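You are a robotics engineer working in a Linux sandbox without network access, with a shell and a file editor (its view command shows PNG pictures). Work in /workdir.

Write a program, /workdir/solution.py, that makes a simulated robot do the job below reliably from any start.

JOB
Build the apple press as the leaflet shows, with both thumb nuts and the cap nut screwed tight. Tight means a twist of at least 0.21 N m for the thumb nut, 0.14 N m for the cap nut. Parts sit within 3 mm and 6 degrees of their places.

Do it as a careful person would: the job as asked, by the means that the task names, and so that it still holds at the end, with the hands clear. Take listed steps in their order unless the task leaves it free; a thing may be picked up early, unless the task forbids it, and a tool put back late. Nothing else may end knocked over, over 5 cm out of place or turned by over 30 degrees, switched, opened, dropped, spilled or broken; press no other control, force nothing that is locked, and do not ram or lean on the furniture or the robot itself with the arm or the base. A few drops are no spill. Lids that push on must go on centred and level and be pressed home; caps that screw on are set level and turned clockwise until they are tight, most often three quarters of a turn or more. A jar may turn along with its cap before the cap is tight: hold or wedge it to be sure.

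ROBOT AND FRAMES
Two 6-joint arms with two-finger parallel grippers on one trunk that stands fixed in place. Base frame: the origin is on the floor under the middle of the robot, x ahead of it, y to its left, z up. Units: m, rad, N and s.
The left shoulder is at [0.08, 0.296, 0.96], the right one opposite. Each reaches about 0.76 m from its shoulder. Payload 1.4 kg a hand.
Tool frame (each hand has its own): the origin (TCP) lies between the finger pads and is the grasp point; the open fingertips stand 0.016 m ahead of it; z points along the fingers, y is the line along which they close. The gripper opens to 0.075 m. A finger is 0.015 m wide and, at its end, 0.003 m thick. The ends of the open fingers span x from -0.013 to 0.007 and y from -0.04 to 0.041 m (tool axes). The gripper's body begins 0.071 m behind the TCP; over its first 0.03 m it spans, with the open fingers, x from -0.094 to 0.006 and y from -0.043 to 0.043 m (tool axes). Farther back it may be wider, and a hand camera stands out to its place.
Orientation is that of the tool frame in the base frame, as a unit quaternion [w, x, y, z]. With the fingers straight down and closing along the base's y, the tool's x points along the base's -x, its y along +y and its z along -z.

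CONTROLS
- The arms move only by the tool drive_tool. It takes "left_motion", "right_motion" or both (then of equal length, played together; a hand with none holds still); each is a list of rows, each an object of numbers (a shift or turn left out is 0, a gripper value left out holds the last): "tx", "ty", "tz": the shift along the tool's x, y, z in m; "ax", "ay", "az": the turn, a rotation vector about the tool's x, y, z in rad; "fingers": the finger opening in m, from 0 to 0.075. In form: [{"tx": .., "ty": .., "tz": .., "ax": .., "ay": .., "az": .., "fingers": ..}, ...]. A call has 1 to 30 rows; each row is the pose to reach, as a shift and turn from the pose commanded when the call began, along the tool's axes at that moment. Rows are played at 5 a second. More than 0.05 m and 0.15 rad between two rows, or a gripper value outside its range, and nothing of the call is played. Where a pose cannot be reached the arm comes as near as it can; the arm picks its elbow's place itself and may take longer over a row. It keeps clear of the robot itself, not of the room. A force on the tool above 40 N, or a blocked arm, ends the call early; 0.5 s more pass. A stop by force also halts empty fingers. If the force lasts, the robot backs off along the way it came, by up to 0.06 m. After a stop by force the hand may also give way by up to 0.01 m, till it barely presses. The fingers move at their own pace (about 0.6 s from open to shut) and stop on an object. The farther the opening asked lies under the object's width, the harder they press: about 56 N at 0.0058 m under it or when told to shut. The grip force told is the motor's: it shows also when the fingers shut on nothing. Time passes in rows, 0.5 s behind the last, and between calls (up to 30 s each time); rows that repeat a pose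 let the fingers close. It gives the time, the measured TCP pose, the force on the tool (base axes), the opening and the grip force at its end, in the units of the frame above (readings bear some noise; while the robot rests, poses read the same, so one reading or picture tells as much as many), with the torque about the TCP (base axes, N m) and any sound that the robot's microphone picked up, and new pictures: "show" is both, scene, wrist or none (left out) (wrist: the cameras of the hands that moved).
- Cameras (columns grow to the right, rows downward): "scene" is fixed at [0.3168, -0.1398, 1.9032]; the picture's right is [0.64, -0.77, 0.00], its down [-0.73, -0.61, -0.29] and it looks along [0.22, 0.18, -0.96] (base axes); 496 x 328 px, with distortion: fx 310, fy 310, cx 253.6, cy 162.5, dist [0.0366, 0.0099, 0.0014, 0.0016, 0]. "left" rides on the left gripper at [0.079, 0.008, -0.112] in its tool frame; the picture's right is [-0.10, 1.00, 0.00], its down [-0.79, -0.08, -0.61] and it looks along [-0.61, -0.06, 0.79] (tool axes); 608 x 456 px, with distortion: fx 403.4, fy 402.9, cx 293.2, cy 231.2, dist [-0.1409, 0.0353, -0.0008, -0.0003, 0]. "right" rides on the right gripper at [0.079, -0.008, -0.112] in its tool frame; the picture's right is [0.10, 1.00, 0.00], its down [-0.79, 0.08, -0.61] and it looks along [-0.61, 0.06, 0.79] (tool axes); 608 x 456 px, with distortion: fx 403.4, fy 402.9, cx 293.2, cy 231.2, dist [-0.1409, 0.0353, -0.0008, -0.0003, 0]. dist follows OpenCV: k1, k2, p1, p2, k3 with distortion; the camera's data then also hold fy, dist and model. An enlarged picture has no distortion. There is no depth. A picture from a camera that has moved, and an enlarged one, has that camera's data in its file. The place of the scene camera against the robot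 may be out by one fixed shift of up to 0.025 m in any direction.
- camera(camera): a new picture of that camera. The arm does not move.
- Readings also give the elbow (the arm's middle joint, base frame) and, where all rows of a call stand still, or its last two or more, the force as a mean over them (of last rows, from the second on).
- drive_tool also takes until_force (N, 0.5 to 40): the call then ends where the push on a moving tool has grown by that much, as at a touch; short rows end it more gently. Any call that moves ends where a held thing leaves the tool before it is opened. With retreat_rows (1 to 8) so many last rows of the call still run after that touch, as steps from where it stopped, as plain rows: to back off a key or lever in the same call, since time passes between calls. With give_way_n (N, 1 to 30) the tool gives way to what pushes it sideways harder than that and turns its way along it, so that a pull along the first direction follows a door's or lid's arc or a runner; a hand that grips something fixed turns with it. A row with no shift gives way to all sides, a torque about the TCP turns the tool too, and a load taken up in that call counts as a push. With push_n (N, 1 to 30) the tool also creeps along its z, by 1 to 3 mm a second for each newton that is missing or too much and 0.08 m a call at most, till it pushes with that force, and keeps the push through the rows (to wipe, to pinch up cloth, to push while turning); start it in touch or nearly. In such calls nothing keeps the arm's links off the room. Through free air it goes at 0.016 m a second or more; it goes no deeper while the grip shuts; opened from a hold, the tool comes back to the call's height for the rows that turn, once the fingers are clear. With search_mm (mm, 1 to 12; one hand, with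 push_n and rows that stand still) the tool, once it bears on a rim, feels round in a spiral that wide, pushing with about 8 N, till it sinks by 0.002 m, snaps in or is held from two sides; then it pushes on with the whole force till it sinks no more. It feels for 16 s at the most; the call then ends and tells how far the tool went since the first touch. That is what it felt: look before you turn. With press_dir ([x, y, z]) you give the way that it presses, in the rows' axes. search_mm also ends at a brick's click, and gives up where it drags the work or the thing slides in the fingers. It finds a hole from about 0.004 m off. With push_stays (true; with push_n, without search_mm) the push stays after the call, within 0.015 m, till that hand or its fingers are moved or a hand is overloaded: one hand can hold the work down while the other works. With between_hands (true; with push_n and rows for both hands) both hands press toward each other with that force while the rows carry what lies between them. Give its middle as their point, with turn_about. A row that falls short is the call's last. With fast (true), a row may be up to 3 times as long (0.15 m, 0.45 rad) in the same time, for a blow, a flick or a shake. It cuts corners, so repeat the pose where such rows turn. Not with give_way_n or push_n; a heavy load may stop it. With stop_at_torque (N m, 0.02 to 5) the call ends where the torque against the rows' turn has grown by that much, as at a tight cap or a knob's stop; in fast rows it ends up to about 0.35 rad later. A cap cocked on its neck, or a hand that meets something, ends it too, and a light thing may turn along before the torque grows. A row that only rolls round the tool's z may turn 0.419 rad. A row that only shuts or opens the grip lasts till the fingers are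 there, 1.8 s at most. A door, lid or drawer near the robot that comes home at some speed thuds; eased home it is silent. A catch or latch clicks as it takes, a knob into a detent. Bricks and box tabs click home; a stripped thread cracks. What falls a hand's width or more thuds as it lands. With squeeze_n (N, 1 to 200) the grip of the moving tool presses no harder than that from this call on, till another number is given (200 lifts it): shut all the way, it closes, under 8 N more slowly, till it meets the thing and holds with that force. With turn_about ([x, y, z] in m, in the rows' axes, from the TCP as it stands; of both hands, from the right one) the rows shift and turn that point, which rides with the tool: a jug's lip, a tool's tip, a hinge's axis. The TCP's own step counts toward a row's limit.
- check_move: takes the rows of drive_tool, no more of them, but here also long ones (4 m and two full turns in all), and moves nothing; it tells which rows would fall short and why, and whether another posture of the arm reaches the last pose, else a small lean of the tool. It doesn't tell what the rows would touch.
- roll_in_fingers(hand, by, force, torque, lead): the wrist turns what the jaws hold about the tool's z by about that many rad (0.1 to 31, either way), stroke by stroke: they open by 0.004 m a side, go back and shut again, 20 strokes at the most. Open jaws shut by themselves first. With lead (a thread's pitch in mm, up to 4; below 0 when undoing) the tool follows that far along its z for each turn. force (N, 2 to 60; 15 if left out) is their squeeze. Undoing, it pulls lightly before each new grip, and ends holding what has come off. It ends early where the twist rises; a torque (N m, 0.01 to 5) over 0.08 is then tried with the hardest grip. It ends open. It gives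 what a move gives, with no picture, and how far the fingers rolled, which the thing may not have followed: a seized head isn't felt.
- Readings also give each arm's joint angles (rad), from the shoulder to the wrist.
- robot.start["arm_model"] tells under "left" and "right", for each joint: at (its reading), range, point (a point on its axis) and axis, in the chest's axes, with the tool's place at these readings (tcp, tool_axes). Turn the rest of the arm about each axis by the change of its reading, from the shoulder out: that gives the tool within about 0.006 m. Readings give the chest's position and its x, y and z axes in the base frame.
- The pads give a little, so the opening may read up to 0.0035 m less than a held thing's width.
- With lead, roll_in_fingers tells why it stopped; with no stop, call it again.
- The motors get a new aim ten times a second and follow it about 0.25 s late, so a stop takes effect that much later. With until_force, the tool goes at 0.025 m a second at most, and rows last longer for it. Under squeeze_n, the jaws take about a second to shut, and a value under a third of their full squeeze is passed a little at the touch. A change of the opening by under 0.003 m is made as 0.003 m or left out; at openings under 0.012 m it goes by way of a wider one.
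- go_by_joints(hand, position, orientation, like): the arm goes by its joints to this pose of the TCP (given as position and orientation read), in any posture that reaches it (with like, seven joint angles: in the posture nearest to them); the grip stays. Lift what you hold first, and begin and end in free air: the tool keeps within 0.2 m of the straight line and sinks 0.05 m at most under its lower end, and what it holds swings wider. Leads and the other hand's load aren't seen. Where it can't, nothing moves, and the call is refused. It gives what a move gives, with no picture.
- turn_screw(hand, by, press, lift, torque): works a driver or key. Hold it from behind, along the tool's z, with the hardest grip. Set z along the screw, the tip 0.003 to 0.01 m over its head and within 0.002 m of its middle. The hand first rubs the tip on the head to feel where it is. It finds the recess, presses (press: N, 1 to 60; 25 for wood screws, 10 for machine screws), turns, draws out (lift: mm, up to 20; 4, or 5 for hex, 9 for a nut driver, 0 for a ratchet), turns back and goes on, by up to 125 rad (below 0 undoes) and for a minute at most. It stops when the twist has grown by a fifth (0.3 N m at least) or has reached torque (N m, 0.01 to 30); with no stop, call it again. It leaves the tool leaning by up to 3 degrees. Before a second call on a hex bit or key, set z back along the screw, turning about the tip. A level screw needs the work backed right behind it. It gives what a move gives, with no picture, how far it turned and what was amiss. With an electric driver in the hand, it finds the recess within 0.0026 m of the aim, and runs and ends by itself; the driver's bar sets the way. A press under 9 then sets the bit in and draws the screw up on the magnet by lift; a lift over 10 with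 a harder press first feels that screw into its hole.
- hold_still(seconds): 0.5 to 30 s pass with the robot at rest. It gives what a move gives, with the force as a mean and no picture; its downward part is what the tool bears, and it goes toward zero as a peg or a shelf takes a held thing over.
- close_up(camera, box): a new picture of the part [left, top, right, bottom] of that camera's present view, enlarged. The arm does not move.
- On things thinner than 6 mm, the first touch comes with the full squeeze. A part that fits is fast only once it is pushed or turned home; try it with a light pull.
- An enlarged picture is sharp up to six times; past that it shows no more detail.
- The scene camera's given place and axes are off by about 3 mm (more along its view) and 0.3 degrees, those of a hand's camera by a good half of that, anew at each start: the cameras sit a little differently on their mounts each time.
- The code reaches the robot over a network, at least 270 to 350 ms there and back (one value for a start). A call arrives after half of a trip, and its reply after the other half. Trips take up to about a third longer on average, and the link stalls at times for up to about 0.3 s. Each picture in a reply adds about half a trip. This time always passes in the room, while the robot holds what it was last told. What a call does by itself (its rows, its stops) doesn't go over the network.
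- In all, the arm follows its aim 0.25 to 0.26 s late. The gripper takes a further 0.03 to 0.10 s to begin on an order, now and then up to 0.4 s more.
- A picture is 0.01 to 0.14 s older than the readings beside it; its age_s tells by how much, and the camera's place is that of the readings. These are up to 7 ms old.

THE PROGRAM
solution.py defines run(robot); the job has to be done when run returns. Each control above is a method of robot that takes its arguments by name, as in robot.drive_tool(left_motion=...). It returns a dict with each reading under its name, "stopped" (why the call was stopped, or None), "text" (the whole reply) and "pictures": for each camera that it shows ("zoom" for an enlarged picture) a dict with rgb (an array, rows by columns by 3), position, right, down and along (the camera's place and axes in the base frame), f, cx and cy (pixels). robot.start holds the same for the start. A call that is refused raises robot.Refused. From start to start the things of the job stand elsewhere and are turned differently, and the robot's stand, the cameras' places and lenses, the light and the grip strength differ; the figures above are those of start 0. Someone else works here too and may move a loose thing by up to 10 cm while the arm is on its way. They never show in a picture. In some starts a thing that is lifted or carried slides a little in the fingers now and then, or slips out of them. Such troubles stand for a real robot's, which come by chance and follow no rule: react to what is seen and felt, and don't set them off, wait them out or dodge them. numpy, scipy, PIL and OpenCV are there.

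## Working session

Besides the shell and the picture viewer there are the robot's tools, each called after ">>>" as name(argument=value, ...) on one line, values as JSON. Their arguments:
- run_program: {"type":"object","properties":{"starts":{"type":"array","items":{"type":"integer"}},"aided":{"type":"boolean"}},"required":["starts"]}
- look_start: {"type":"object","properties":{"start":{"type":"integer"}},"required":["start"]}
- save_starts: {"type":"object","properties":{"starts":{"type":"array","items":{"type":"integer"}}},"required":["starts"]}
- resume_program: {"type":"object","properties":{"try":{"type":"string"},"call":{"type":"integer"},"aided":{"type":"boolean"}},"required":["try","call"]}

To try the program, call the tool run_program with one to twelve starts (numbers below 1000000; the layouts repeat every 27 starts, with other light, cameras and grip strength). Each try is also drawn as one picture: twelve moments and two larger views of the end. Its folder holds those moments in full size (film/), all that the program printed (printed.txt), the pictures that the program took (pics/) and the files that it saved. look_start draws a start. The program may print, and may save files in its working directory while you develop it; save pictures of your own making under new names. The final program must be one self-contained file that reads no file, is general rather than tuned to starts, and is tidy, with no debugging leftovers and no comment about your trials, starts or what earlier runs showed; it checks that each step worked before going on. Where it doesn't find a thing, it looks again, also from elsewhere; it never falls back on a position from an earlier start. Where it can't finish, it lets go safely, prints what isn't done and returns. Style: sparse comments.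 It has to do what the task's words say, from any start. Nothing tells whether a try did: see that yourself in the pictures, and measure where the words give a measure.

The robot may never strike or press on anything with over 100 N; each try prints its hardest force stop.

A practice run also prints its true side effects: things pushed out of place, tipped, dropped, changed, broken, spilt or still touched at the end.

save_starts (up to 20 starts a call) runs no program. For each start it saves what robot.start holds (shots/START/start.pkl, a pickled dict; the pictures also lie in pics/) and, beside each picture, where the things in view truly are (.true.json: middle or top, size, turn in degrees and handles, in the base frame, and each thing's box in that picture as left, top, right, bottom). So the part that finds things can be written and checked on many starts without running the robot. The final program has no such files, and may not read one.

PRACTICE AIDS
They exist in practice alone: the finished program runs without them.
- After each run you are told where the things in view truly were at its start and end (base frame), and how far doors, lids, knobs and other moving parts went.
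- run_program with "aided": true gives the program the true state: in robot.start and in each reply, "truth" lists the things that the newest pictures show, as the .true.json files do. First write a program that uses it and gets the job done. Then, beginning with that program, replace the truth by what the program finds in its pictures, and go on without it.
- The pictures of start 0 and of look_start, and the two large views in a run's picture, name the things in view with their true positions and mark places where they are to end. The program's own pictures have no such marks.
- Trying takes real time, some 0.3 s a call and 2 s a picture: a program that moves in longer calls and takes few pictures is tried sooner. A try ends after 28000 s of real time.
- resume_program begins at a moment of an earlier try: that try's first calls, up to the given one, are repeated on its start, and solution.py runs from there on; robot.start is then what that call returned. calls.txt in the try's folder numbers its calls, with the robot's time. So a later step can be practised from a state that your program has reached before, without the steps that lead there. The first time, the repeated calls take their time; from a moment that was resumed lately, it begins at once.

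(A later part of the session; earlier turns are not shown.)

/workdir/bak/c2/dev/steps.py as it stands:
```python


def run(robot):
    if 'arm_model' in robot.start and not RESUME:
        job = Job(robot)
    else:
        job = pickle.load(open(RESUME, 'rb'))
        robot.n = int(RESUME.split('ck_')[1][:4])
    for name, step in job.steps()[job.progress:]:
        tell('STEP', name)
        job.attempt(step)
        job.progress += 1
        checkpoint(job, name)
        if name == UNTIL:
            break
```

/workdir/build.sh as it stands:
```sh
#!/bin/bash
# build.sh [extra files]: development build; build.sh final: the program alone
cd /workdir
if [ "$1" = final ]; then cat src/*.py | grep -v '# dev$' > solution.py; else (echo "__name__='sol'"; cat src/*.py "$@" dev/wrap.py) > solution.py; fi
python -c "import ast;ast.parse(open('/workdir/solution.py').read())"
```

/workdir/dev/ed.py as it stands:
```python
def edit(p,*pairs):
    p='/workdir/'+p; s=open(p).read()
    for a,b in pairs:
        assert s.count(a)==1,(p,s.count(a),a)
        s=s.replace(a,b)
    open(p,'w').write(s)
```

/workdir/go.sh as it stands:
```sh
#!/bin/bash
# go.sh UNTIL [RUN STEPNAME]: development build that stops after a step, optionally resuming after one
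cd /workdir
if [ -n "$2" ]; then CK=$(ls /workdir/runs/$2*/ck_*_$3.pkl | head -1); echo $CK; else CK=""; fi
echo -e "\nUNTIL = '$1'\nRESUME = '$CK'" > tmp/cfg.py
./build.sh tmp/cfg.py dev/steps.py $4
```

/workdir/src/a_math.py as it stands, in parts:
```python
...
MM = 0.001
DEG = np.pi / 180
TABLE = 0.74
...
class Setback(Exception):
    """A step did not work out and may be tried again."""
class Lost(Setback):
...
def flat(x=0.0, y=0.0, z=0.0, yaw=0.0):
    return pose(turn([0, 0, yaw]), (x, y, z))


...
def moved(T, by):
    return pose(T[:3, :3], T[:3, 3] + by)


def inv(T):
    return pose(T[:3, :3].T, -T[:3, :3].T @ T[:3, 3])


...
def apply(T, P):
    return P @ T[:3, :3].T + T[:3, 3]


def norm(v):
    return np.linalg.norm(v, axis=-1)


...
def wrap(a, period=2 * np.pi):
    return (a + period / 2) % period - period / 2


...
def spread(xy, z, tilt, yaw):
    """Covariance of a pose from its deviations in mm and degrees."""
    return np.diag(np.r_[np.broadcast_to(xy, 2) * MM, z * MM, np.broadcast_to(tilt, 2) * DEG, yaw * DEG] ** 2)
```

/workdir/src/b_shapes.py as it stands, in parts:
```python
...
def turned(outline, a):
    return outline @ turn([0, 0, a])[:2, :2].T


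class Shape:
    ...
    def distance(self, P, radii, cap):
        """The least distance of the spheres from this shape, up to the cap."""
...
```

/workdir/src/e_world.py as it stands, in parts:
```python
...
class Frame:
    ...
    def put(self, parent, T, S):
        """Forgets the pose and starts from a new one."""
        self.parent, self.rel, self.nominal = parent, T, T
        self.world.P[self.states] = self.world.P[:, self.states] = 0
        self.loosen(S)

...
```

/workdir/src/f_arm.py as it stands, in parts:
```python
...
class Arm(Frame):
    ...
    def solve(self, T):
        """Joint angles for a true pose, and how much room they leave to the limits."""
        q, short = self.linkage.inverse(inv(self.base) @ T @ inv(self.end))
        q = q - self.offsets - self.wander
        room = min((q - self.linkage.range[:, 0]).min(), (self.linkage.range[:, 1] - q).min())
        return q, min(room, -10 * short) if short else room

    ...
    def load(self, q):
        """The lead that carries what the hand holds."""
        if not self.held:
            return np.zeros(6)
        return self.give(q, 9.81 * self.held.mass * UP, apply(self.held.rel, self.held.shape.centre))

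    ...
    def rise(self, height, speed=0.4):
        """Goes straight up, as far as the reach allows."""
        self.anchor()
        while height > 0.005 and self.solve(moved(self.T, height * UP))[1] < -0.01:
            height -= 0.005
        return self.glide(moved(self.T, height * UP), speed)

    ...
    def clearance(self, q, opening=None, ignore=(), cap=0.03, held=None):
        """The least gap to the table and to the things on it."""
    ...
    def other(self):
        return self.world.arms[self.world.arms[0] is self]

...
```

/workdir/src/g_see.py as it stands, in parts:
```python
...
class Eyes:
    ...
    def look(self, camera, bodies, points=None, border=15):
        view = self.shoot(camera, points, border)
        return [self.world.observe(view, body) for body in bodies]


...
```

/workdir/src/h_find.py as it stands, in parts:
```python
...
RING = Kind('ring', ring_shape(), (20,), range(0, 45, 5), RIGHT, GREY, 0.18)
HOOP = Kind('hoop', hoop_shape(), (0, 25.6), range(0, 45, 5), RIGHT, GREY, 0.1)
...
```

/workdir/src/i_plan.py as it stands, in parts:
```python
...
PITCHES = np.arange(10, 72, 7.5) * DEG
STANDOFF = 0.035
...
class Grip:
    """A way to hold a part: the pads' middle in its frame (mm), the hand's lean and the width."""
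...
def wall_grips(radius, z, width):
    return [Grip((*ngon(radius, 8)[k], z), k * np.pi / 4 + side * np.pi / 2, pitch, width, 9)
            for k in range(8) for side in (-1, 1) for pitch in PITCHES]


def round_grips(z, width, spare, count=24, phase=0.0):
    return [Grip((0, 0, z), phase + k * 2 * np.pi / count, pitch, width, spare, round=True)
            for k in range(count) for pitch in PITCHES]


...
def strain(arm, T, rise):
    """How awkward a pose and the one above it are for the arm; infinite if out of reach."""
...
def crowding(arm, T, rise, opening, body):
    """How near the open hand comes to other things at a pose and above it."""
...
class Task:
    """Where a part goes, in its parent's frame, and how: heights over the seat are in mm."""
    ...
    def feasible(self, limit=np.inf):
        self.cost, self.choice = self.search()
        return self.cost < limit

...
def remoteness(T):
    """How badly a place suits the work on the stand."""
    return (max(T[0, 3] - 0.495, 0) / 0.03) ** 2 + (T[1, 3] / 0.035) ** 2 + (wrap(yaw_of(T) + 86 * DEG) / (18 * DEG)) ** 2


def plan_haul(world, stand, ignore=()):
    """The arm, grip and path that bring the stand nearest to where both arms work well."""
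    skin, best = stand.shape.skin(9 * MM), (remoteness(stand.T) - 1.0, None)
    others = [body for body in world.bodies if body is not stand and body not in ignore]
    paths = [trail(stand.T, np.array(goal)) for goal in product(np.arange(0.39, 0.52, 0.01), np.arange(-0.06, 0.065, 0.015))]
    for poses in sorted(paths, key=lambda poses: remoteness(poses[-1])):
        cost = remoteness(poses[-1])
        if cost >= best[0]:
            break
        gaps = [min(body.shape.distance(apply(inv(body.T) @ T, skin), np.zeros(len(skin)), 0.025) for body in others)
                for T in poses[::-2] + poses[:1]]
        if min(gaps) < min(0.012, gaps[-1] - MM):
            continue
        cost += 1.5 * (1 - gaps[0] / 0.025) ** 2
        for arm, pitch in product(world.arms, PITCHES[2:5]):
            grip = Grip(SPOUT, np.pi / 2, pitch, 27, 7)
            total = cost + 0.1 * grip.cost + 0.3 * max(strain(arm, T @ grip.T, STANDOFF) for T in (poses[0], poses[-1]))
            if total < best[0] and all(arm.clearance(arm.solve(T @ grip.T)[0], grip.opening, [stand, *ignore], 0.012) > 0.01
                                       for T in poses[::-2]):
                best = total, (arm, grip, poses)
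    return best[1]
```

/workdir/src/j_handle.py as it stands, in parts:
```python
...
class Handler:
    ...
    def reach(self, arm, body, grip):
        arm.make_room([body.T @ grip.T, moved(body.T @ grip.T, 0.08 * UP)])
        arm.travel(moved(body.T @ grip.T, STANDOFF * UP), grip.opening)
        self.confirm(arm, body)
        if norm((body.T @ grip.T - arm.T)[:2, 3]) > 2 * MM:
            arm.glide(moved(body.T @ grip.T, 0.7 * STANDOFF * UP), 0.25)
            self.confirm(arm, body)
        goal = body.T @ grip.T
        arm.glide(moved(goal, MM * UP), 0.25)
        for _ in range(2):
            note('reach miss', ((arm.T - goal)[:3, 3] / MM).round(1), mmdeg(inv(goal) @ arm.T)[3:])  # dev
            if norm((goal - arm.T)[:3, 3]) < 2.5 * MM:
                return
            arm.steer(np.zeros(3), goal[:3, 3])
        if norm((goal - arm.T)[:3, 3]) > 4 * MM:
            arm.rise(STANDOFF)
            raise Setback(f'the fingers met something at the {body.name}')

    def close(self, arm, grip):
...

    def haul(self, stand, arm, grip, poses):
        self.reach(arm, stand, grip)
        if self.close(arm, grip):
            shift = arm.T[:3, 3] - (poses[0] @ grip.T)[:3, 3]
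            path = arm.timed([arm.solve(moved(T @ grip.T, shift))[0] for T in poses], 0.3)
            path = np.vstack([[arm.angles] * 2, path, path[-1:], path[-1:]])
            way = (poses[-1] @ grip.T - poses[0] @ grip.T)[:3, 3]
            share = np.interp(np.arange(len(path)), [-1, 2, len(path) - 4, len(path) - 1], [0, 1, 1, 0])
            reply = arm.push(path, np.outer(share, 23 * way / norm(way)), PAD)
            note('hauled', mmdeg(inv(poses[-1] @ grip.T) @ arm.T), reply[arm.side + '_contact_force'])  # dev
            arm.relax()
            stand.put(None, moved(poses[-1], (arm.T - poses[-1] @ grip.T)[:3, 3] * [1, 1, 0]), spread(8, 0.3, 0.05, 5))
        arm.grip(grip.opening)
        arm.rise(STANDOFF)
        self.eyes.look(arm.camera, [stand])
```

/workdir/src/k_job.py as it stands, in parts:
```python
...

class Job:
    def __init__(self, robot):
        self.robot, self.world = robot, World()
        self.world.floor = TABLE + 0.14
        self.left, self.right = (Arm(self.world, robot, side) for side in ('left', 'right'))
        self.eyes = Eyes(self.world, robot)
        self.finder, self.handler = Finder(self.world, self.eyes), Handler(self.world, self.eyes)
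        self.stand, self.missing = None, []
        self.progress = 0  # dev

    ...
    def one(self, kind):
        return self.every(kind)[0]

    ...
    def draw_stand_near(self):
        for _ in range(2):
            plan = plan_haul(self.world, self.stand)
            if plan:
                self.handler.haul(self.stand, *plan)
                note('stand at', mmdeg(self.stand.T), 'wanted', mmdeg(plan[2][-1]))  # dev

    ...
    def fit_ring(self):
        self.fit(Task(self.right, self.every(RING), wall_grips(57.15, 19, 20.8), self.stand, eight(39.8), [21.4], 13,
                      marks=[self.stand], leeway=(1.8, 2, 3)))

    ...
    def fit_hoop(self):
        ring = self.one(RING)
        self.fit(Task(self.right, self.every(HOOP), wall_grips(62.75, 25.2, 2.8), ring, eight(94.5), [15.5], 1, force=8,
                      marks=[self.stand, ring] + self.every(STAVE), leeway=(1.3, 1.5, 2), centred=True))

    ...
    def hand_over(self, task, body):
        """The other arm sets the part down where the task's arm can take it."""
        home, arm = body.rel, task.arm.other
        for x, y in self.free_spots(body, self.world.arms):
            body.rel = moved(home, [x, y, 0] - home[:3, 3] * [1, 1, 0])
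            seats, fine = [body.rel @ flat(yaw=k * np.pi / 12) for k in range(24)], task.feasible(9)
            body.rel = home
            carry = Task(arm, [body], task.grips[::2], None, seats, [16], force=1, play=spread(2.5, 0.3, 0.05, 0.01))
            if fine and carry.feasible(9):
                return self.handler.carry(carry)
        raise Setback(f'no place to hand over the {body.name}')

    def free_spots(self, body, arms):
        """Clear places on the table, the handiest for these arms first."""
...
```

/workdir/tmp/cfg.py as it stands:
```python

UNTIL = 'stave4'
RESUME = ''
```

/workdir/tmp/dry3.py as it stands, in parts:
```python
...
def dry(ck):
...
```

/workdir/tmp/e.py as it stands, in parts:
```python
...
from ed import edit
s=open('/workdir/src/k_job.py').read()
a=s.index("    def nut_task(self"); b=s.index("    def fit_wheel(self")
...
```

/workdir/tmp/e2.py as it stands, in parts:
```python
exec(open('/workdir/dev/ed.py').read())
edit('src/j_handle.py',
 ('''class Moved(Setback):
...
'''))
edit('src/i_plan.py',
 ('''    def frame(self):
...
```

```bash
cd /workdir && cat src/j_screw.py src/c_parts.py dev/steps.py dev/wrap.py; cat tmp/r1.py; cat tmp/dry3.py 2>/dev/null | head -60
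```

```text
# ---------------------------------------------------------------- screwing

class Screwing:
    """Puts a nut on its stud and turns it home, stroke by stroke, with a leaning hand."""

    def __init__(self, handler, task, grip):
        self.handler, self.task, self.grip = handler, task, grip
        self.arm, self.nut, self.seat = task.arm, task.bodies[0], task.seats[0]
        self.first, self.last = task.stroke(grip)
        self.span, self.wide = self.first - self.last, grip.width + 0.028
        self.poses = [task.tool(grip, heading) for heading in np.linspace(self.first, self.last, 4)]
        note('screw', self.arm.side, self.nut.name, f'pitch {self.grip.pitch / DEG:.0f}', self.first / DEG, self.last / DEG)  # dev

    def twist(self, speed, **options):
        """Turns the hand, as it stands, clockwise round the stud; tells how far it got."""
        arm, stud, start = self.arm, self.task.stud, self.arm.T
        path = [arm.solve(flat(*stud, -a) @ flat(*-stud) @ start)[0] for a in np.linspace(0, self.span, 14)]
        reply = arm.push(arm.timed(path, speed), -2 * UP, PAD, hold=1, fast=True, **options)
        note('  twist', round(self.span / DEG), round(yaw_of(start @ inv(arm.T)) / DEG), reply['stopped'], reply[arm.side + '_wrist_torque'])  # dev
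        return yaw_of(start @ inv(arm.T)), reply['stopped'] or ''

    def sweep(self, start, end, heights, speed):
        headings, heights = np.linspace(start, end, 11), np.interp(np.arange(11), [0, 2, 8, 10], heights)
        return self.arm.timed([self.arm.solve(self.task.tool(self.grip, a, z))[0] for a, z in zip(headings, heights)], speed)

    def way_back(self, start, height):
        return self.sweep(start, self.first, height + np.array([0, 8, 8, 0]) * MM, 2.3)

    def regrip(self, height):
        """Opens the fingers and takes them back to where a stroke begins."""
        arm = self.arm
        arm.grip(self.wide)
        arm.anchor()
        arm.follow(self.way_back(self.first + yaw_of(arm.T @ inv(self.poses[0])), height), hold=1, fast=True)

    def suppose(self, height, doubt):
        """Takes the nut to be on its stud at about this height."""
        yaw = -yaw_of(self.task.frame() @ self.seat)
        self.nut.put(self.task.parent, self.seat @ flat(z=height, yaw=yaw), spread(0.3, doubt, 0.3, 0.01))

    def gauge(self, height, doubt):
        """Measures how far the nut stands over its seat."""
        self.handler.jolted(self.task)
        self.suppose(height, doubt)
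        if not self.handler.watch(self.task, self.nut, self.seat):
            raise Lost(self.nut)
        return self.handler.error(self.task, self.nut, self.seat)[2]

    def catch(self, seat):
        """Sets the nut on, gives it one stroke, and tries with a light pull whether the thread has it."""
        handler, task, arm = self.handler, self.task, self.arm
        handler.take(arm, self.nut, self.grip)
        handler.approach(task, self.nut, seat, *self.poses)
        for aim in AIMS:
            placing = task, self.nut, seat @ aim
            handler.line_up(*placing, task.entry)
            handler.swing(*placing, task.entry - 0.006, 1)
            self.twist(1.6)
            if handler.swing(*placing, task.entry + 0.009) < task.entry + 0.003:
                return handler.let_go(task, self.nut, self.grip, flat(z=task.entry - MM) @ self.seat)
            arm.glide(handler.aim(*placing, task.entry + 0.02), 1)
        raise Setback(f'the {self.nut.name} does not catch its thread')

    def spin(self, height):
        """One quick stroke and back, from open fingers to open fingers."""
        arm = self.arm
        forth, back = self.sweep(self.first, self.last, [height] * 4, 3.3), self.way_back(self.last, height)
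        forth = [arm.command] + arm.commands(arm.angles, forth, arm.leads(forth, -1 * UP, PAD))
        back = forth[-1:] + arm.commands(arm.solve(self.task.tool(self.grip, self.last, height))[0], back)
        reply = arm.send(forth + back, [0] * len(forth) + [self.wide] * len(back), fast=True)
        note('  spin', round(height / MM, 1), ((arm.T - self.task.tool(self.grip, self.first, height))[:3, 3] / MM).round(1), f'real {LOG[-1][3]:.0f}')  # dev
        if reply['stopped']:
            self.regrip(height)

    def tighten(self):
        """Turns till the twist stops the hand, and stops it again early in the next stroke."""
        snug = False
        for _ in range(int(10 * np.pi / self.span)):
            if not self.handler.close(self.arm, self.grip):
                raise Lost(self.nut)
            angle, stop = self.twist(1.2 if snug else 2, stop_at_torque=self.task.torque + 0.14)
            if snug and 'torque' in stop and angle < 50 * DEG:
                return
            snug = 'torque' in stop
            self.regrip(MM)
        raise Setback(f'the {self.nut.name} does not get tight')

    def drive(self):
        arm, task, grip = self.arm, self.task, self.grip
        height = self.handler.error(task, self.nut, self.seat)[2]
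        self.suppose(height, 1.5)
        arm.make_room(self.poses)
        self.handler.reach(arm, self.nut, Grip(grip.point / MM, self.first, grip.pitch, grip.width / MM, 9))
        height = self.handler.error(task, self.nut, self.seat)[2]
        for _ in range(3):
            height = self.gauge(height, 1.2)
            note('  height', round(height / MM, 2))  # dev
            if height < 1.2 * task.thread:
                break
            for height in np.arange(height, 0.5 * task.thread, -task.thread * self.span / (2 * np.pi)):
                self.spin(height)
            arm.forget(0.9)
        self.tighten()
        arm.grip(self.wide)
        arm.rise(0.025)
        if self.gauge(0.5 * MM, 1.5) > IN_PLACE:
            raise Setback(f'the {self.nut.name} is stuck above its seat')
        self.nut.seat = self.seat
def stand_shape(floor=39.8, rim=53.5, under=33.1, R=83.7, boss=45.4, boss_z=57.3, top=42.9, top_z=61.2, post=98.5,
                post_r=7.95, shoulder=185, stud=4.8, tip=212, spout=111.5, ear_x=113.2, ear_z=47.6):
    s = Shape()
    s.cylinder(R, under, rim, solid=False)
    s.solid(level(ngon(R, 16), under), level(ngon(R, 16), floor))
    s.tube(ngon(R, 24), ngon(R - 2.7, 24), floor, rim, skip=(18, 19))
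    s.prism(octagon(boss), floor, boss_z)
    s.prism(octagon(boss), boss_z, top_z, octagon(top), ends=(1,), ribs=False)
    for r, n in ((0, 1), (10.5, 6), (21, 12), (31.5, 18)):
        for x, y in ngon(r, n):
            s.circle(1.85, top_z, x, y)
    for side in (-1, 1):
        s.cylinder(post_r, ear_z, shoulder, side * post, ends=(1,))
        s.cylinder(stud, shoulder, tip - 1.5, side * post, ends=())
        s.circle(stud - 1.2, tip, side * post)
        s.prism(rect((ear_x - R) / 2, 15.5, side * (ear_x + R) / 2), 33.6, ear_z)
    s.prism(rect(13, (spout - R) / 2, 0, -(spout + R) / 2), under, 47, ends=(0,))
    for k in range(4):
        leg = np.array([[80, -8.4, 31], [116, -8.4, 4], [116, 8.4, 4], [80, 8.4, 31]])
        leg = apply(flat(yaw=(k + 0.5) * np.pi / 2), leg)
        for i in range(3):
            s.edge(leg[i], leg[i + 1])
        s.solid(leg, leg - [0, 0, 4])
    return s.done()


def ring_shape(out=67.55, inn=46.75, h=19.8, wall=2.7, pw=18.2):
    s = Shape()
    s.tube(octagon(out), octagon(inn), 0, h)
    for half in (out, inn):
        s.loop(octagon(half), 0)
        s.loop(octagon(half), h)
    for k in range(8):
        s.loop(turned(rect((out - inn) / 2 - wall, pw, (out + inn) / 2), k * np.pi / 4), h)
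    return s.done()


def stave_shape(t=6.9, w=17.45, sh=94.5, tt=3.5, ch=106.3, ct=1.3, cw=15.3, h=110, z0=0.0, c=1.0):
    s = Shape()
    s.prism(rect(t, w), z0 + c, sh, ends=(1,))
    s.loop(rect(t - c, w - c), z0)
    s.prism(rect(tt, w), sh, ch, ends=(1,))
    s.prism(rect(tt, w), ch, h, rect(ct, cw), ends=(1,), ribs=False)
    return s.done()


def hoop_shape(out=64.15, inn=61.35, h=25.7):
    s = Shape()
    s.tube(octagon(out), octagon(inn), 0, h)
    for half in (out, inn):
        s.loop(octagon(half), 0)
        s.loop(octagon(half), h)
    return s.done()


def plate_shape(R=47.4, h=12.4, stem=13.15, cr=12.65, top=67.2):
    s = Shape()
    s.cylinder(R, 0, h)
    s.cylinder(stem, h, top - 1, ends=())
    s.circle(cr, top)
    return s.done()


def beam_shape(L=115.1, w=15, h=16.9, hole=98.5, hr=5.8, hub=20.1, hub0=-0.7, hub1=19.3, sr=7.9, s0=-36, s1=49.5,
               sq=5, sq1=61, st=4, top=71.2):
    s = Shape()
    s.prism(rect(L, w), 0, h)
    for side in (-1, 1):
        s.circle(hr, h, side * hole)
    s.cylinder(hub, hub0, hub1)
    s.cylinder(sr, s0, s1, ends=())
    s.prism(rect(sq, sq), s1, sq1, ends=(1,))
    s.cylinder(st, sq1, top - 1, ends=())
    s.circle(st - 1.2, top)
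    return s.done()


def wheel_shape(R=48.9, r=5.85, z=6.8, hub=16, face=14.5, h=14, sq=5.55):
    s = Shape()
    s.tori.append((R * MM, r * MM, z * MM))
    s.tube(ngon(R + 0.75 * r, 16), ngon(R - 0.65 * r, 16), z - 0.65 * r, z + 0.65 * r)
    s.cylinder(hub, 1, h - 1.4)
    s.circle(face, h)
    s.loop(rect(sq, sq), h)
    for k in range(4):
        base, top = (turned(rect((R - r - hub) / 2 - 1, w, (R - r + hub) / 2), k * np.pi / 2) for w in (3.5, 2.7))
        for spoke, height in ((base, 4.1), (top, 9.95)):
            s.edge(*level(spoke[:2], height))
            s.edge(*level(spoke[2:], height))
        s.solid(level(base, 4.1), level(base, 8.3), level(top, 9.95))
    return s.done()


def nut_shape(neck=10.8, R=14.75, z0=5.5, z1=16, top=14.1, h=17, hole=5.3):
    s = Shape()
    s.cylinder(neck, 0, z0, ends=(0,))
    s.cylinder(R, z0, z1, ends=(0,))
    s.circle(top, h)
    s.circle(hole, h)
    return s.done()


def cap_shape(neck=10, R=13.45, z0=6.1, z1=16.2, r2=12.5, z2=17.2, r3=10, z3=20.2):
    s = Shape()
    s.cylinder(neck, 0, z0, ends=(0,))
    s.cylinder(R, z0, z1)
    s.circle(r2, z2)
    s.circle(r3, z3)
    s.solid(level(ngon(11), z1), level(ngon(r3 - 0.5), z3 - 0.3), level(ngon(4), 22.5))
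    return s.done()


def rack_shape(L=99.5, w=63, h=10, ox=13.3, oy=23.6, ix=8.8, iy=19.3, top=26.3):
    s = Shape()
    s.prism(rect(L, w), 0, h)
    for x, y in SLOTS / MM:
        s.prism(rect(ox, oy, x, y), h, top, ends=(1,), ribs=False)
        s.loop(rect(ix, iy, x, y), top)
    return s.done()


def rest_shape(L=79.5, w=27, h=12, x=66.2, cx=7.8, cy=23.3, top=57.5):
    s = Shape()
    s.prism(rect(L, w), 0, h)
    for side in (-1, 1):
        s.prism(rect(cx, cy, side * x), h, top)
    return s.done()


def hand_shape(opening):
    s = Shape()
    for side in (-1, 1):
        def finger(*P):
            return (np.array(P, float) + [0, opening / 2, 0]) * [1, side, 1]
        tip, heel, tip_back = (7.4, -0.8, 11.4), (-4.4, -0.8, 11.4), (7.4, 2.1, 11.4)
        knee, root, root_back = (8.2, 6.3, -15.4), (8.6, 1.6, -48), (8.6, 19.6, -48)
        for a, b in ((tip, root), (tip_back, knee), (knee, root_back), (heel, (-39.9, 1, -27)), (tip, heel)):
            s.edge(*finger(a, b))
        waist = (knee, (8.2, 1, -15.4), (-29, 0, -15.4), (-29, 4.3, -15.4))
        s.solid(finger(tip, heel, tip_back, (-4.4, 2.1, 11.4), (1.5, 0, 15.5), (-2, 0, 15.5), *waist))
        s.solid(finger(root, root_back, (-60, 1, -48), (-60, 19.6, -48), *waist))
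        s.solid(finger(*level(rect(51.5, 10.5, -42.5, 10.5), -48), *level(rect(51.5, 13, -42.5, 13), -66)))
    s.solid(level(rect(51, 45, -43), -58), level(rect(51, 45, -43), -85))
    return s.done()


SLOTS = np.array([[x, y] for y in (-35, 35) for x in (-75, -25, 25, 75)]) * MM




def run(robot):
    if 'arm_model' in robot.start and robot.start.get('time_s', 1) < 0.5:
        job = Job(robot)
    else:
        job = upgrade(pickle.load(open(RESUME, 'rb')))
        robot.n = int(RESUME.split('ck_')[1][:4])
    for name, step in job.steps()[job.progress:]:
        if name in globals().get('SKIP', ()): continue
        note('STEP', name)
        trouble = job.attempt(step)
        if trouble:
            tell('GAVE UP', name, trouble); job.abandon(); break
        job.progress += 1
        checkpoint(job, name)
        if name == UNTIL:
            break
    tell('END', name, f'real {time.time() - T0:.0f}')


def upgrade(job):
    for arm in job.world.arms:
        arm.__dict__.setdefault('extra', np.zeros((2, 6))); arm.__dict__.setdefault('shut', False)
    job.__dict__.setdefault('edge', 0.37); job.__dict__.setdefault('missing', [])
    for b in job.world.bodies:
        b.__dict__.setdefault('seat', b.rel if b.parent and b.parent.kind is not RACK else None); b.__dict__.setdefault('haunts', []); b.__dict__.setdefault('tried', []); b.__dict__.setdefault('nominal', b.rel); b.__dict__.setdefault('mouths', [b.kind.sunk])
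    return job


# ---- development only
import pickle, time, sys, types, traceback
np.set_printoptions(precision=3, suppress=True, linewidth=170)
_m = types.ModuleType('sol'); _m.__dict__.update(globals()); sys.modules['sol'] = _m
LOG = []; T0 = time.time()
class Recorder:
    def __init__(self, robot):
        self.__dict__.update(robot=robot, start=robot.start, Refused=robot.Refused, n=0, t=0, truth={})
        LOG.append(('start', {}, self.pack(robot.start), 0))
    def pack(self, r):
        return {k: (v if k != 'pictures' else {c: {a: (b if a != 'rgb' else cv2.imencode('.png', b, [16, 1])[1]) for a, b in p.items()} for c, p in v.items()}) for k, v in r.items()}
    def __getattr__(self, name):
        def call(**kw):
            t = time.time()
            try: r = getattr(self.robot, name)(**kw)
            except self.Refused as e:
                self.n += 1; LOG.append((name, kw, {'refused': str(e)}, 0)); print('REFUSED', name, e); raise
            self.n += 1; self.t = r.get('time_s', self.t)
            LOG.append((name, kw, self.pack(r), time.time() - t))
            extra = [l for l in r['text'].split('\n') if not l.startswith(('left_', 'right_', 'time_s', 'chest', 'truth', 'left joints', 'right joints', 'stops so far'))] if name not in ('camera', 'close_up') else []
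            if r.get('stopped') or extra: note(f'  {name}:', r.get('stopped'), '|'.join(extra)[:300])
            return r
        return call
    def __reduce__(self): return (_same_robot, ())
def _same_robot(): return _m.ROBOT
_m._same_robot = _same_robot; _m.Recorder = Recorder
NOTES = sys.stdout if 'Fake' in sys.modules['__main__'].__dict__ or 'glob' in sys.modules['__main__'].__dict__ else open('notes.txt', 'w')
def note(*a): print(f'[{_m.ROBOT.n}] {_m.ROBOT.t:.0f}s', *a, flush=True, file=sys.stdout if NOTES.name != 'notes.txt' else NOTES)
def tell(*a): note(*a); print(f'[{_m.ROBOT.n}] {_m.ROBOT.t:.0f}s', *a, flush=True)
def mmdeg(T): return np.round(log(T) / np.r_[[MM] * 3, [DEG] * 3], 1).tolist()
def checkpoint(obj, name):
    pickle.dump(obj, open(f'ck_{_m.ROBOT.n:04d}_{name}.pkl', 'wb'))
_NAMED = {k: v for k, v in globals().items() if isinstance(v, Kind)}
def _named(k): return _NAMED[k]
def _shape(k): return hand(k * MM) if isinstance(k, int) else _NAMED[k].shape
_m._named, _m._shape = _named, _shape
Kind.__reduce__ = lambda self: (_named, ([k for k, v in _NAMED.items() if v is self][0],))
Shape.__reduce__ = lambda self: (_shape, (([k for k, v in _NAMED.items() if v.shape is self] + [k for k, v in HANDS.items() if v is self])[0],))
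MOVES = []
_follow = Arm.follow
def follow(self, path, *a, **k):
    q0 = self.angles.copy(); r = _follow(self, path, *a, **k)
    MOVES.append(dict(n=_m.ROBOT.n, side=self.side, q0=q0, path=np.array(path), cmd=self.command.copy(), q=self.q.copy(), ang=self.angles, drive=self.drive.copy(), fr=self.friction.copy(), bias=self.bias.copy(), held=self.held and self.held.name, free=k.get('lead') is None, miss=log(inv(self.place(path[-1])) @ self.T), dp=self.T[:3, 3] - self.place(path[-1])[:3, 3]))
    return r
Arm.follow = follow
_observe = World.observe
HOOK = None; SEEN = []
def observe(self, view, body, *a, **k):
    t = time.process_time(); m = _observe(self, view, body, *a, **k)
    if m.count >= 12: note(f'  see {view.camera.name} f{view.f[0]:.0f} {body.name}: n={m.count} q={m.quality:.2f} s={m.surprise:.1f}', 'ok' if m.good else 'BAD', mmdeg(inv(m.prior) @ m.T), f'{time.process_time() - t:.2f}s')
    a = view.camera.parent
    SEEN.append(dict(n=_m.ROBOT.n, cam=view.camera.name, body=body.name, id=body.states.start, good=m.good, q=m.quality, s=m.surprise, count=m.count, T=m.T, prior=m.prior, S=m.S, info=m.information,
                     camT=view.camera.T.copy(), all=[(b.kind, b.T.copy(), b is body) for b in self.bodies], hands=[(x.hand.shape, x.T.copy()) for x in self.arms],
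                     joints=a and a.q.copy(), play=a and a.play.copy(), drive=a and a.drive.copy(), held=a and a.held and a.held.name))
    if HOOK: HOOK(self, view, body, m)
    return m
World.observe = observe
_run = run
def run(robot):
    _m.ROBOT = Recorder(robot)
    try:
        _run(_m.ROBOT)
    finally:
        if type(robot).__name__ != 'Fake': pickle.dump((LOG, MOVES), open('log.pkl', 'wb')); pickle.dump(SEEN, open('seen.pkl', 'wb'))
import sys; sys.argv=sys.argv[:1]
exec(open('/workdir/tmp/dry3.py').read())
job=dry('/workdir/runs/035_start17/ck_*_stand.pkl'); ring=job.one(RING); arm=job.right
print(arm.linkage.foot, np.abs(arm.linkage.links), arm.linkage.tool, arm.linkage.range.T)
for xy in ((.72,-.28),(.758,-.306),(.79,-.28),(.82,-.28)):
    ring.rel=flat(*xy,TABLE,-114*DEG); print(xy)
    t=Task(arm,[ring],wall_grips(57.15,19,20.8),job.stand,eight(39.8),[21.4],13)
    for g in t.grips:
        c=strain(arm,ring.T@g.T,STANDOFF)
        if c<np.inf: print('  ',round(wrap(g.heading+yaw_of(ring.T))/DEG),round(g.pitch/DEG),(ring.T@g.T)[:2,3],round(c,1),round(crowding(arm,ring.T@g.T,STANDOFF,g.opening,ring),1),round(min([x[0] for x in t.placings(g,g.T)]+[99]),1))
    print(t.search()[0])
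exec(open('/workdir/dev/off.py').read())
# dry run on an ideal robot from a checkpoint
class Ideal:
    class Refused(Exception): pass
    start = {}
    def reply(self):
        r = {'stopped': None, 'text': '', 'time_s': 0}
        for a in self.job.world.arms:
            T = moved(a.linkage.forward(self.q[a.side])[0], a.linkage.foot)
            r.update({a.side + '_position': T[:3, 3], a.side + '_orientation': to_quaternion(T[:3, :3]), a.side + '_grip_width': self.w[a.side], a.side + '_grasp_force': 0, a.side + '_contact_force': [0, 0, 0], a.side + '_mean force': [0, 0, 0], a.side + '_wrist_torque': [0, 0, 0]})
        return r
    def drive_tool(self, **kw):
        for a in self.job.world.arms:
            rows = kw.get(a.side + '_motion')
            if rows:
                T0 = a.linkage.forward(a.command)[0]
                for row in rows:
                    c = a.linkage.inverse(T0 @ exp(np.array([row[k] for k in ('tx', 'ty', 'tz', 'ax', 'ay', 'az')])))[0]
                    q = self.q[a.side]; d = a.drag(q, 0); c = c - d * a.bias - a.load(q); d = d * a.friction
                    self.q[a.side] = np.clip(q, c - d, c + d)
                    if 'fingers' in row: self.w[a.side] = row['fingers'] or self.job.last_width
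        return self.reply()
    def go_by_joints(self, **kw): return self.reply()
    def hold_still(self, **kw): return self.reply()
    def camera(self, **kw): return {'text': ''}
def dry(ck):
    rb = Ideal(); _m.ROBOT = Recorder(rb); job = rb.job = pickle.load(open(glob.glob(ck)[0], 'rb'))
    upgrade(job)
    rb.q = {a.side: a.q.copy() for a in job.world.arms}; rb.w = {a.side: a.width for a in job.world.arms}
    Screwing.tighten = lambda self: None
    osw = Handler.swing
    Handler.swing = lambda self, task, *a: min(osw(self, task, *a), task.entry if isinstance(task, ScrewTask) else 9)
    class M: good = True; quality = 0.9; count = 100; surprise = 0; share = 1
    class V:
        def __init__(s, c): s.camera = c
    Eyes.shoot = lambda self, c, *a, **k: V(c)
    World.observe = lambda self, *a, **k: M
    oc = Handler.close
    def close(self, arm, grip, *a, **k): job.last_width = grip.width - MM; return oc(self, arm, grip, *a, **k)
    Handler.close = close
    return job
if sys.argv[1:]:
    job = dry(f'/workdir/runs/{sys.argv[1]}*/ck_*_{sys.argv[2]}.pkl')
    for name, step in job.steps()[job.progress:][:int(sys.argv[3])]:
        t = time.process_time(); note('STEP', name); step(); print('cpu', time.process_time() - t)
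```

```bash
cd /workdir && cat dev/off.py | head -30; python - <<'E'
import glob, json, collections, numpy as np
D=collections.defaultdict(list)
for d in sorted(glob.glob('shots/*')):
    seen={}
    for f in glob.glob(d+'/pics/*.true.json'):
        j=json.load(open(f))
        th = j if isinstance(j,list) else j.get('things', j)
        for t in th:
            seen[t['name']]=t
    for n,t in seen.items():
        p=t.get('middle') or t.get('top')
        D[n].append(p)
for n,P in D.items():
    P=np.array(P); print(n,len(P),P.min(0).round(3),P.max(0).round(3))
E
grep -n TABLE src/a_math.py
```

```text
# offline helpers: exec this after building
import glob, os, json, sys
__name__ = 'sol'
exec(compile(open('/workdir/solution.py').read(), '/workdir/solution.py', 'exec'))
def rundir(run): return sorted(glob.glob(f'/workdir/runs/{run}*'))[0]
def unpack(r):
    r = dict(r)
    if 'pictures' in r: r['pictures'] = {c: {**p, 'rgb': cv2.imdecode(p['rgb'], 1)} for c, p in r['pictures'].items()}
    return r
class Done(BaseException): pass
class Fake:
    fake = True
    class Refused(Exception): pass
    def __init__(self, run, stop=10**9):
        self.L, self.M = pickle.load(open(rundir(run) + '/log.pkl', 'rb')); self.start = unpack(self.L[0][2]); self.i = 0; self.stop = stop
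    def __getattr__(self, name):
        def call(**kw):
            self.i += 1
            if self.i >= len(self.L) or self.i > self.stop: raise Done()
            n, _, r, _ = self.L[self.i]
            if (n in ('camera', 'close_up')) != (name in ('camera', 'close_up')): print('DIVERGED at', self.i, n, name); raise Done()
            if 'refused' in r: raise self.Refused(r['refused'])
            r = unpack(r)
            if r.get('pictures'): p = list(r['pictures'].values())[0]; r['pictures'] = {k: p for k in ('zoom', 'left', 'right', 'scene')}
            return r
        return call
def replay(run_, stop=10**9):
    try: run(Fake(run_, stop))
    except Done: pass
def canvas(view, sc=1.0, gam=0.7):
16:TABLE = 0.74Traceback (most recent call last):
  File "<stdin>", line 14, in <module>
    return umr_minimum(a, axis, None, out, keepdims, initial, where)
TypeError: '<=' not supported between instances of 'NoneType' and 'NoneType'
```

```bash
cd /workdir && cat src/a_math.py; cat tmp/n.sh tmp/b.sh; ls runs/035_start17; tmp/n.sh 035_start17 40 70 | cut -c1-200
```

```text
"""Builds the apple press.

Every part is measured by fitting an edge model to the pictures. One Kalman filter
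holds the poses of the parts together with the calibration of the arms and cameras.
"""
from itertools import product

import cv2
import numpy as np
from scipy.linalg import block_diag
from scipy.spatial import ConvexHull
from scipy.spatial.distance import cdist

MM = 0.001
DEG = np.pi / 180
TABLE = 0.74
UP = np.array([0.0, 0.0, 1.0])
DOWN = np.diag([-1.0, 1.0, -1.0])


class Setback(Exception):
    """A step did not work out and may be tried again."""


class Lost(Setback):
    def __init__(self, body):
        super().__init__(f'the {body.name} is not where it was')
        self.body = body


# ---------------------------------------------------------------- geometry

def turn(v):
    return cv2.Rodrigues(np.array(v, float))[0]


def unturn(R):
    return cv2.Rodrigues(np.ascontiguousarray(R))[0].ravel()


def pose(R=np.eye(3), p=(0, 0, 0)):
    T = np.eye(4)
    T[:3, :3], T[:3, 3] = R, p
    return T


def flat(x=0.0, y=0.0, z=0.0, yaw=0.0):
    return pose(turn([0, 0, yaw]), (x, y, z))


def leaning(p, heading, pitch):
    """A tool pose whose fingers lean from straight down toward the heading."""
    return pose(turn([0, 0, heading]) @ turn([0, -pitch, 0]) @ DOWN, p)


def moved(T, by):
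    return pose(T[:3, :3], T[:3, 3] + by)


def inv(T):
    return pose(T[:3, :3].T, -T[:3, :3].T @ T[:3, 3])


def exp(x):
    return pose(turn(x[3:]), x[:3])


def log(T):
    return np.r_[T[:3, 3], unturn(T[:3, :3])]


def between(A, B, t):
    R = turn(t * unturn(B[:3, :3] @ A[:3, :3].T)) @ A[:3, :3]
    return pose(R, A[:3, 3] + t * (B[:3, 3] - A[:3, 3]))


def adjoint(T):
    R, A = T[:3, :3], np.zeros((6, 6))
    A[:3, :3] = A[3:, 3:] = R
    A[:3, 3:] = np.cross(T[:3, 3], R.T).T
    return A


def apply(T, P):
    return P @ T[:3, :3].T + T[:3, 3]


def norm(v):
    return np.linalg.norm(v, axis=-1)


def yaw_of(T):
    return np.arctan2(T[1, 0], T[0, 0])


def tilt_of(T):
    return np.arccos(np.clip(T[2, 2], -1, 1))


def wrap(a, period=2 * np.pi):
    return (a + period / 2) % period - period / 2


def from_quaternion(q):
    w, v = q[0], np.array(q[1:], float)
    return turn(2 * np.arctan2(norm(v), w) * v / max(norm(v), 1e-12))


def to_quaternion(R):
    v = unturn(R)
    return [float(c) for c in np.r_[np.cos(norm(v) / 2), v * np.sinc(norm(v) / (2 * np.pi)) / 2]]


def spread(xy, z, tilt, yaw):
    """Covariance of a pose from its deviations in mm and degrees."""
    return np.diag(np.r_[np.broadcast_to(xy, 2) * MM, z * MM, np.broadcast_to(tilt, 2) * DEG, yaw * DEG] ** 2)


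#!/bin/bash
# n.sh RUN FROM [TO]
awk -v a=$2 -v b=${3:-99999} '{n=substr($1,2,length($1)-2)+0; if (n>=a && n<=b) print}' /workdir/runs/$1*/notes.txt | grep -v 'proposal\|None stops so far' | sed 's/ [0-9.]*s$//; s/, / /g; s/  */ /g' | cut -c1-170
#!/bin/bash
# brief notes: no good observations
/workdir/tmp/n.sh "$@" | grep -v ' ok \[' | sed 's/ sd \[.*//; s/np.float64//g'
calls.txt
ck_0032_look.pkl
ck_0044_stand.pkl
film
film.png
log.pkl
notes.txt
pics
printed.txt
seen.pkl
solution.py
[40] 99s hauled [-11.8 -0.3 4.0 -0.3 -2.6 -1.0] [9.7 -7.1 -4.9]
[44] 104s see left f403 stand: n=297 q=0.71 s=0.8 ok [-2.4 2.2 -0.2 -0.0 0.1 1.3]
[44] 104s stand at [507.3 -15.1 740.0 0.0 0.0 -96.9] wanted [491.9 -14.7 740.0 0.0 0.0 -98.2]
[44] 104s STEP ring
[44] 104s plan right ring cost 3.0 pitch 48 width 20.8 [0. 0.057 0.019]
[46] 111s see right f538 ring: n=372 q=0.27 s=5.2 BAD [7.8 0.9 10.7 -0.1 -0.4 0.2]
[46] 111s SETBACK the ring is not where it was reach
[50] 125s see right f403 stand: n=77 q=0.81 s=2.5 ok [0.0 0.7 2.0 -0.1 -0.2 -0.4]
[51] 125s recognise ring q=0.15 s=1.5 share=0.98
[52] 125s check ring q=0.78 s=0.9 share=0.91 -0.01
[52] 125s see right f1203 ring: n=391 q=0.78 s=1.0 ok [-0.1 0.1 0.1 -0.1 -0.1 -0.0]
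[52] 125s SETBACK no place to hand over the ring staffed
[54] 134s SETBACK no place to hand over the ring staffed
[54] 134s SETBACK no place to hand over the ring staffed
[54] 134s SETBACK no place to hand over the ring staffed
[54] 134s SETBACK no place to hand over the ring staffed
[54] 134s GAVE UP ring no place to hand over the ring
[54] 134s END ring real 297
```

```bash
cd /workdir && f=$(ls shots/0/pics/*scene.true.json); python -c "
import json,sys
j=json.load(open('$f')); print(type(j)); print(json.dumps(j)[:900])"; ls shots
```

```text
<class 'dict'>
{"time_s": 0.0, "things": [{"name": "press stand", "centre": [0.566, 0.017, 0.846], "size": [0.228, 0.2, 0.212], "yaw": -90.0, "tilt": 0, "foot_top_z": [0.74, 0.952], "box": [236, 142, 296, 206]}, {"name": "socket ring", "centre": [0.656, -0.206, 0.75], "size": [0.135, 0.135, 0.02], "yaw": -86.0, "tilt": 0, "foot_top_z": [0.74, 0.76], "box": [305, 179, 344, 217]}, {"name": "oak stave", "centre": [0.45, 0.342, 0.805], "size": [0.014, 0.035, 0.11], "yaw": -102.0, "tilt": 0, "foot_top_z": [0.75, 0.86], "box": [173, 138, 185, 150]}, {"name": "oak stave", "centre": [0.518, 0.328, 0.805], "size": [0.014, 0.035, 0.11], "yaw": -102.0, "tilt": 0, "foot_top_z": [0.75, 0.86], "box": [188, 125, 200, 142]}, {"name": "oak stave", "centre": [0.44, 0.293, 0.805], "size": [0.014, 0.035, 0.11], "yaw": -102.0, "tilt": 0, "foot_top_z": [0.75, 0.86], "box": [180, 146, 193, 161]}, {"name": "oak stave", "centr
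0
1
10
11
12
13
14
15
16
17
18
19
2
20
21
22
23
24
25
26
3
4
5
6
7
8
9
```

```bash
cd /workdir && python - <<'E'
import glob, json, collections, numpy as np
D=collections.defaultdict(list)
for d in sorted(glob.glob('shots/*')):
    seen={}
    for f in glob.glob(d+'/pics/*.true.json'):
        for t in json.load(open(f))['things']:
            seen[t['name'],tuple(t['centre'])]=t
    for (n,c),t in seen.items():
        D[n].append(list(c)+[t['yaw']])
for n,P in D.items():
    P=np.array(P); print(n,len(P),P.min(0).round(3),P.max(0).round(3))
E
```

```text
press stand 27 [ 5.50e-01 -5.70e-02  8.46e-01 -1.01e+02] [ 6.55e-01  4.10e-02  8.46e-01 -7.70e+01]
socket ring 27 [   0.601   -0.299    0.75  -114.   ] [  0.718  -0.177   0.75  -63.   ]
oak stave 216 [   0.337    0.121    0.805 -117.   ] [  0.582   0.381   0.805 -71.   ]
basket hoop 27 [   0.549   -0.497    0.753 -134.   ] [  0.742  -0.352   0.753 -70.   ]
pressing plate 27 [   0.357   -0.277    0.774 -111.   ] [  0.455  -0.128   0.774 -62.   ]
press beam 27 [ 6.10e-01  1.23e-01  8.08e-01 -1.24e+02] [  0.766   0.369   0.808 -60.   ]
hand wheel 27 [  0.378  -0.438   0.747 -90.   ] [  0.457  -0.29    0.747 -68.   ]
thumb nut 54 [   0.409   -0.338    0.748 -124.   ] [  0.608  -0.06    0.748 -57.   ]
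```

```bash
cd /workdir && cp -r src bak/c5 && python - <<'E'
import sys; sys.path.insert(0,'dev')
from ed import edit
edit('src/i_plan.py',
('''def round_grips(''','''def far_grips(radius, z, width):
    """Shallow holds on the ends of a wall, also askew to it, that serve only to drag a part."""
    return [Grip((*turned(np.array([radius, -side * 0.25 * radius]), k * np.pi / 4), z + 2),
                 k * np.pi / 4 + side * (90 + skew) * DEG, pitch, width, 10 + abs(skew) / 3, (skew / 25) ** 2)
            for k, side, skew, pitch in product(range(8), (-1, 1), (0, 22, -22, 45, -45), PITCHES[5:8])]


def round_grips('''),
('''def plan_haul(world, stand, ignore=()):
    """The arm, grip and path that bring the stand nearest to where both arms work well."""
    skin, best = stand.shape.skin(9 * MM), (remoteness(stand.T) - 1.0, None)
    others = [body for body in world.bodies if body is not stand and body not in ignore]
''','''def gaps_along(body, poses):
    """How near a part comes to the other things at each of these poses."""
    skin, others = body.shape.skin(9 * MM), [other for other in body.world.bodies if other is not body]
    return [min(other.shape.distance(apply(inv(other.T) @ T, skin), np.zeros(len(skin)), 0.025) for other in others)
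            for T in poses]


def plan_haul(world, stand):
    """The arm, grip and path that bring the stand nearest to where both arms work well."""
    best = remoteness(stand.T) - 1.0, None
'''),
('''        gaps = [min(body.shape.distance(apply(inv(body.T) @ T, skin), np.zeros(len(skin)), 0.025) for body in others)
                for T in poses[::-2] + poses[:1]]
''','''        gaps = gaps_along(stand, poses[::-2] + poses[:1])
'''),
("grip.opening, [stand, *ignore], 0.012)","grip.opening, [stand], 0.012)"),
('''                best = total, (arm, grip, poses)
    return best[1]
''','''                best = total, (arm, grip, poses)
    return best[1]


def plan_drag(arm, body, grips):
    """The grip and the free path by which an arm draws a part toward itself."""
    ahead, best = np.arctan2(*(body.T[:3, 3] - arm.linkage.foot)[1::-1]), (np.inf, None)
    for grip in grips:
        cost = grip.cost + strain(arm, body.T @ grip.T, STANDOFF)
        if cost < best[0]:
            cost += crowding(arm, body.T @ grip.T, STANDOFF, grip.opening, body)
            best = (cost, grip) if cost < best[0] else best
    grip, best = best[1], (0.0, None)
    for aside, length in product(np.arange(-60, 61, 15) * DEG, (0.03, 0.05, 0.07)) if grip else ():
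        poses = [moved(body.T, -step * flat(yaw=ahead + aside)[:3, 0]) for step in np.linspace(0, length, 6)]
        gaps = gaps_along(body, poses)
        worth = length * np.cos(aside) + gaps[-1]
        if worth > best[0] and min(gaps) > min(0.008, gaps[0] - MM) and all(
                arm.clearance(arm.solve(T @ grip.T)[0], grip.opening, [body], 0.01) > 0.003 for T in poses[1:]):
            best = worth, (arm, grip, poses)
    return best[1]
'''))
edit('src/j_handle.py',
("    def haul(self, stand, arm, grip, poses):\n        self.reach(arm, stand, grip)","    def haul(self, body, force, arm, grip, poses):\n        self.reach(arm, body, grip)"),
("np.outer(share, 23 * way / norm(way))","np.outer(share, force * way / norm(way))"),
("            stand.put(None, moved(","            body.put(None, moved("),
("        arm.rise(STANDOFF)\n        self.eyes.look(arm.camera, [stand])\n","        arm.rise(STANDOFF)\n"))
edit('src/k_job.py',
("                self.handler.haul(self.stand, *plan)\n","                self.handler.haul(self.stand, 23, *plan)\n                self.eyes.look(plan[0].camera, [self.stand])\n"),
('''        """The other arm sets the part down where the task's arm can take it."""
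        home, arm = body.rel, task.arm.other
        for x, y in self.free_spots(body, self.world.arms):
            body.rel = moved(home, [x, y, 0] - home[:3, 3] * [1, 1, 0])
            seats, fine = [body.rel @ flat(yaw=k * np.pi / 12) for k in range(24)], task.feasible(9)
            body.rel = home
            carry = Task(arm, [body], task.grips[::2], None, seats, [16], force=1, play=spread(2.5, 0.3, 0.05, 0.01))
            if fine and carry.feasible(9):
                return self.handler.carry(carry)
        raise Setback(f'no place to hand over the {body.name}')
''','''        """Sets a part down where the task's arm can take it, or drags it nearer if it cannot be lifted."""
        home = body.rel
        for arm, limit in product((task.arm.other, task.arm), (9, 14)):
            carry = Task(arm, [body], task.grips, None, [home], [16], force=1, play=spread(2.5, 0.3, 0.05, 0.01))
            for x, y in self.free_spots(body, [arm, task.arm]) if carry.feasible() else ():
                body.rel = moved(home, [x, y, 0] - home[:3, 3] * [1, 1, 0])
                carry.seats, fine = [body.rel @ flat(yaw=k * np.pi / 12) for k in range(24)], task.feasible(9)
                body.rel = home
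                if fine and carry.feasible(limit):
                    return self.handler.carry(carry)
        if task.feasible():
            return None
        arm = min(self.world.arms, key=lambda arm: norm(home[:3, 3] - arm.linkage.foot))
        plan = plan_drag(arm, body, far_grips(*WALLS[body.kind]) if body.kind in WALLS else task.grips)
        if not plan:
            raise Setback(f'the {body.name} is out of reach')
        self.handler.haul(body, 1.5, *plan)
        raise Lost(body)
'''),
("wall_grips(57.15, 19, 20.8)","wall_grips(*WALLS[RING])"),
("wall_grips(62.75, 25.2, 2.8)","wall_grips(*WALLS[HOOP])"),
("class Job:\n","WALLS = {RING: (57.15, 19, 20.8), HOOP: (62.75, 25.2, 2.8)}\n\n\nclass Job:\n"))
E
./go.sh clear; cat > tmp/r2.py <<'E'
import sys; sys.argv=sys.argv[:1]
exec(open('/workdir/tmp/dry3.py').read())
job=dry('/workdir/runs/035_start17/ck_*_stand.pkl'); arm=job.right
for kind in (RING,HOOP):
  ring=job.one(kind); home=ring.rel
  for xy in ((.758,-.306),(.775,-.29),(.79,-.28),(.80,-.28),(.81,-.28)) if kind is RING else ((.76,-.45),(.775,-.45),(.79,-.45),(.80,-.45)):
    for yaw in (0,11,22,33):
        ring.rel=flat(*xy,TABLE,yaw*DEG); t=time.time()
        p=plan_drag(arm,ring,far_grips(*WALLS[kind]))
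        print(kind.name,xy,yaw,p and (round(wrap(p[1].heading+yaw*DEG)/DEG),round(p[1].pitch/DEG),round(p[1].opening/MM),p[2][-1][:2,3]),round(time.time()-t,1))
  ring.rel=home
E
cd tmp/w1 && python ../r2.py
```

```text
ring (0.758, -0.306) 0 (0, 55, 41, array([ 0.688, -0.305])) 1.2
ring (0.758, -0.306) 11 (-12, 48, 55, array([ 0.688, -0.305])) 1.2
ring (0.758, -0.306) 22 (22, 55, 41, array([ 0.688, -0.305])) 0.9
ring (0.758, -0.306) 33 (-12, 55, 41, array([ 0.688, -0.305])) 1.0
ring (0.775, -0.29) 0 (23, 55, 55, array([ 0.705, -0.291])) 1.0
ring (0.775, -0.29) 11 (34, 55, 55, array([ 0.705, -0.291])) 1.1
ring (0.775, -0.29) 22 (-1, 55, 55, array([ 0.705, -0.291])) 1.2
ring (0.775, -0.29) 33 (-12, 55, 41, array([ 0.705, -0.291])) 1.2
ring (0.79, -0.28) 0 (23, 55, 55, array([ 0.72 , -0.282])) 0.9
ring (0.79, -0.28) 11 (-12, 55, 55, array([ 0.742, -0.331])) 0.8
ring (0.79, -0.28) 22 (22, 55, 71, array([ 0.72 , -0.282])) 0.9
ring (0.79, -0.28) 33 None 0.9
ring (0.8, -0.28) 0 (0, 55, 71, array([ 0.73 , -0.282])) 1.1
ring (0.8, -0.28) 11 (11, 55, 71, array([ 0.752, -0.331])) 0.9
ring (0.8, -0.28) 22 (22, 55, 71, array([ 0.73 , -0.282])) 0.8
ring (0.8, -0.28) 33 None 0.9
ring (0.81, -0.28) 0 None 0.1
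ring (0.81, -0.28) 11 None 0.1
ring (0.81, -0.28) 22 None 0.1
ring (0.81, -0.28) 33 None 0.1
hoop (0.76, -0.45) 0 (23, 55, 37, array([ 0.69 , -0.454])) 1.1
hoop (0.76, -0.45) 11 (-12, 55, 37, array([ 0.693, -0.472])) 1.0
hoop (0.76, -0.45) 22 (-23, 55, 23, array([ 0.693, -0.472])) 0.9
hoop (0.76, -0.45) 33 (11, 55, 37, array([ 0.718, -0.477])) 1.0
hoop (0.775, -0.45) 0 (0, 55, 53, array([ 0.705, -0.454])) 1.1
hoop (0.775, -0.45) 11 (-12, 55, 37, array([ 0.708, -0.472])) 1.1
hoop (0.775, -0.45) 22 (-23, 55, 53, array([ 0.705, -0.454])) 1.1
hoop (0.775, -0.45) 33 (-12, 55, 53, array([ 0.716, -0.488])) 1.1
hoop (0.79, -0.45) 0 None 0.1
hoop (0.79, -0.45) 11 (11, 55, 53, array([ 0.724, -0.472])) 1.1
hoop (0.79, -0.45) 22 None 0.1
hoop (0.79, -0.45) 33 (-12, 55, 53, array([ 0.724, -0.472])) 1.0
hoop (0.8, -0.45) 0 None 0.1
hoop (0.8, -0.45) 11 None 0.1
hoop (0.8, -0.45) 22 None 0.1
hoop (0.8, -0.45) 33 None 0.2
```

```bash
cd /workdir && ./go.sh ring 035_start17 stand
```

```text
/workdir/runs/035_start17/ck_0044_stand.pkl
```

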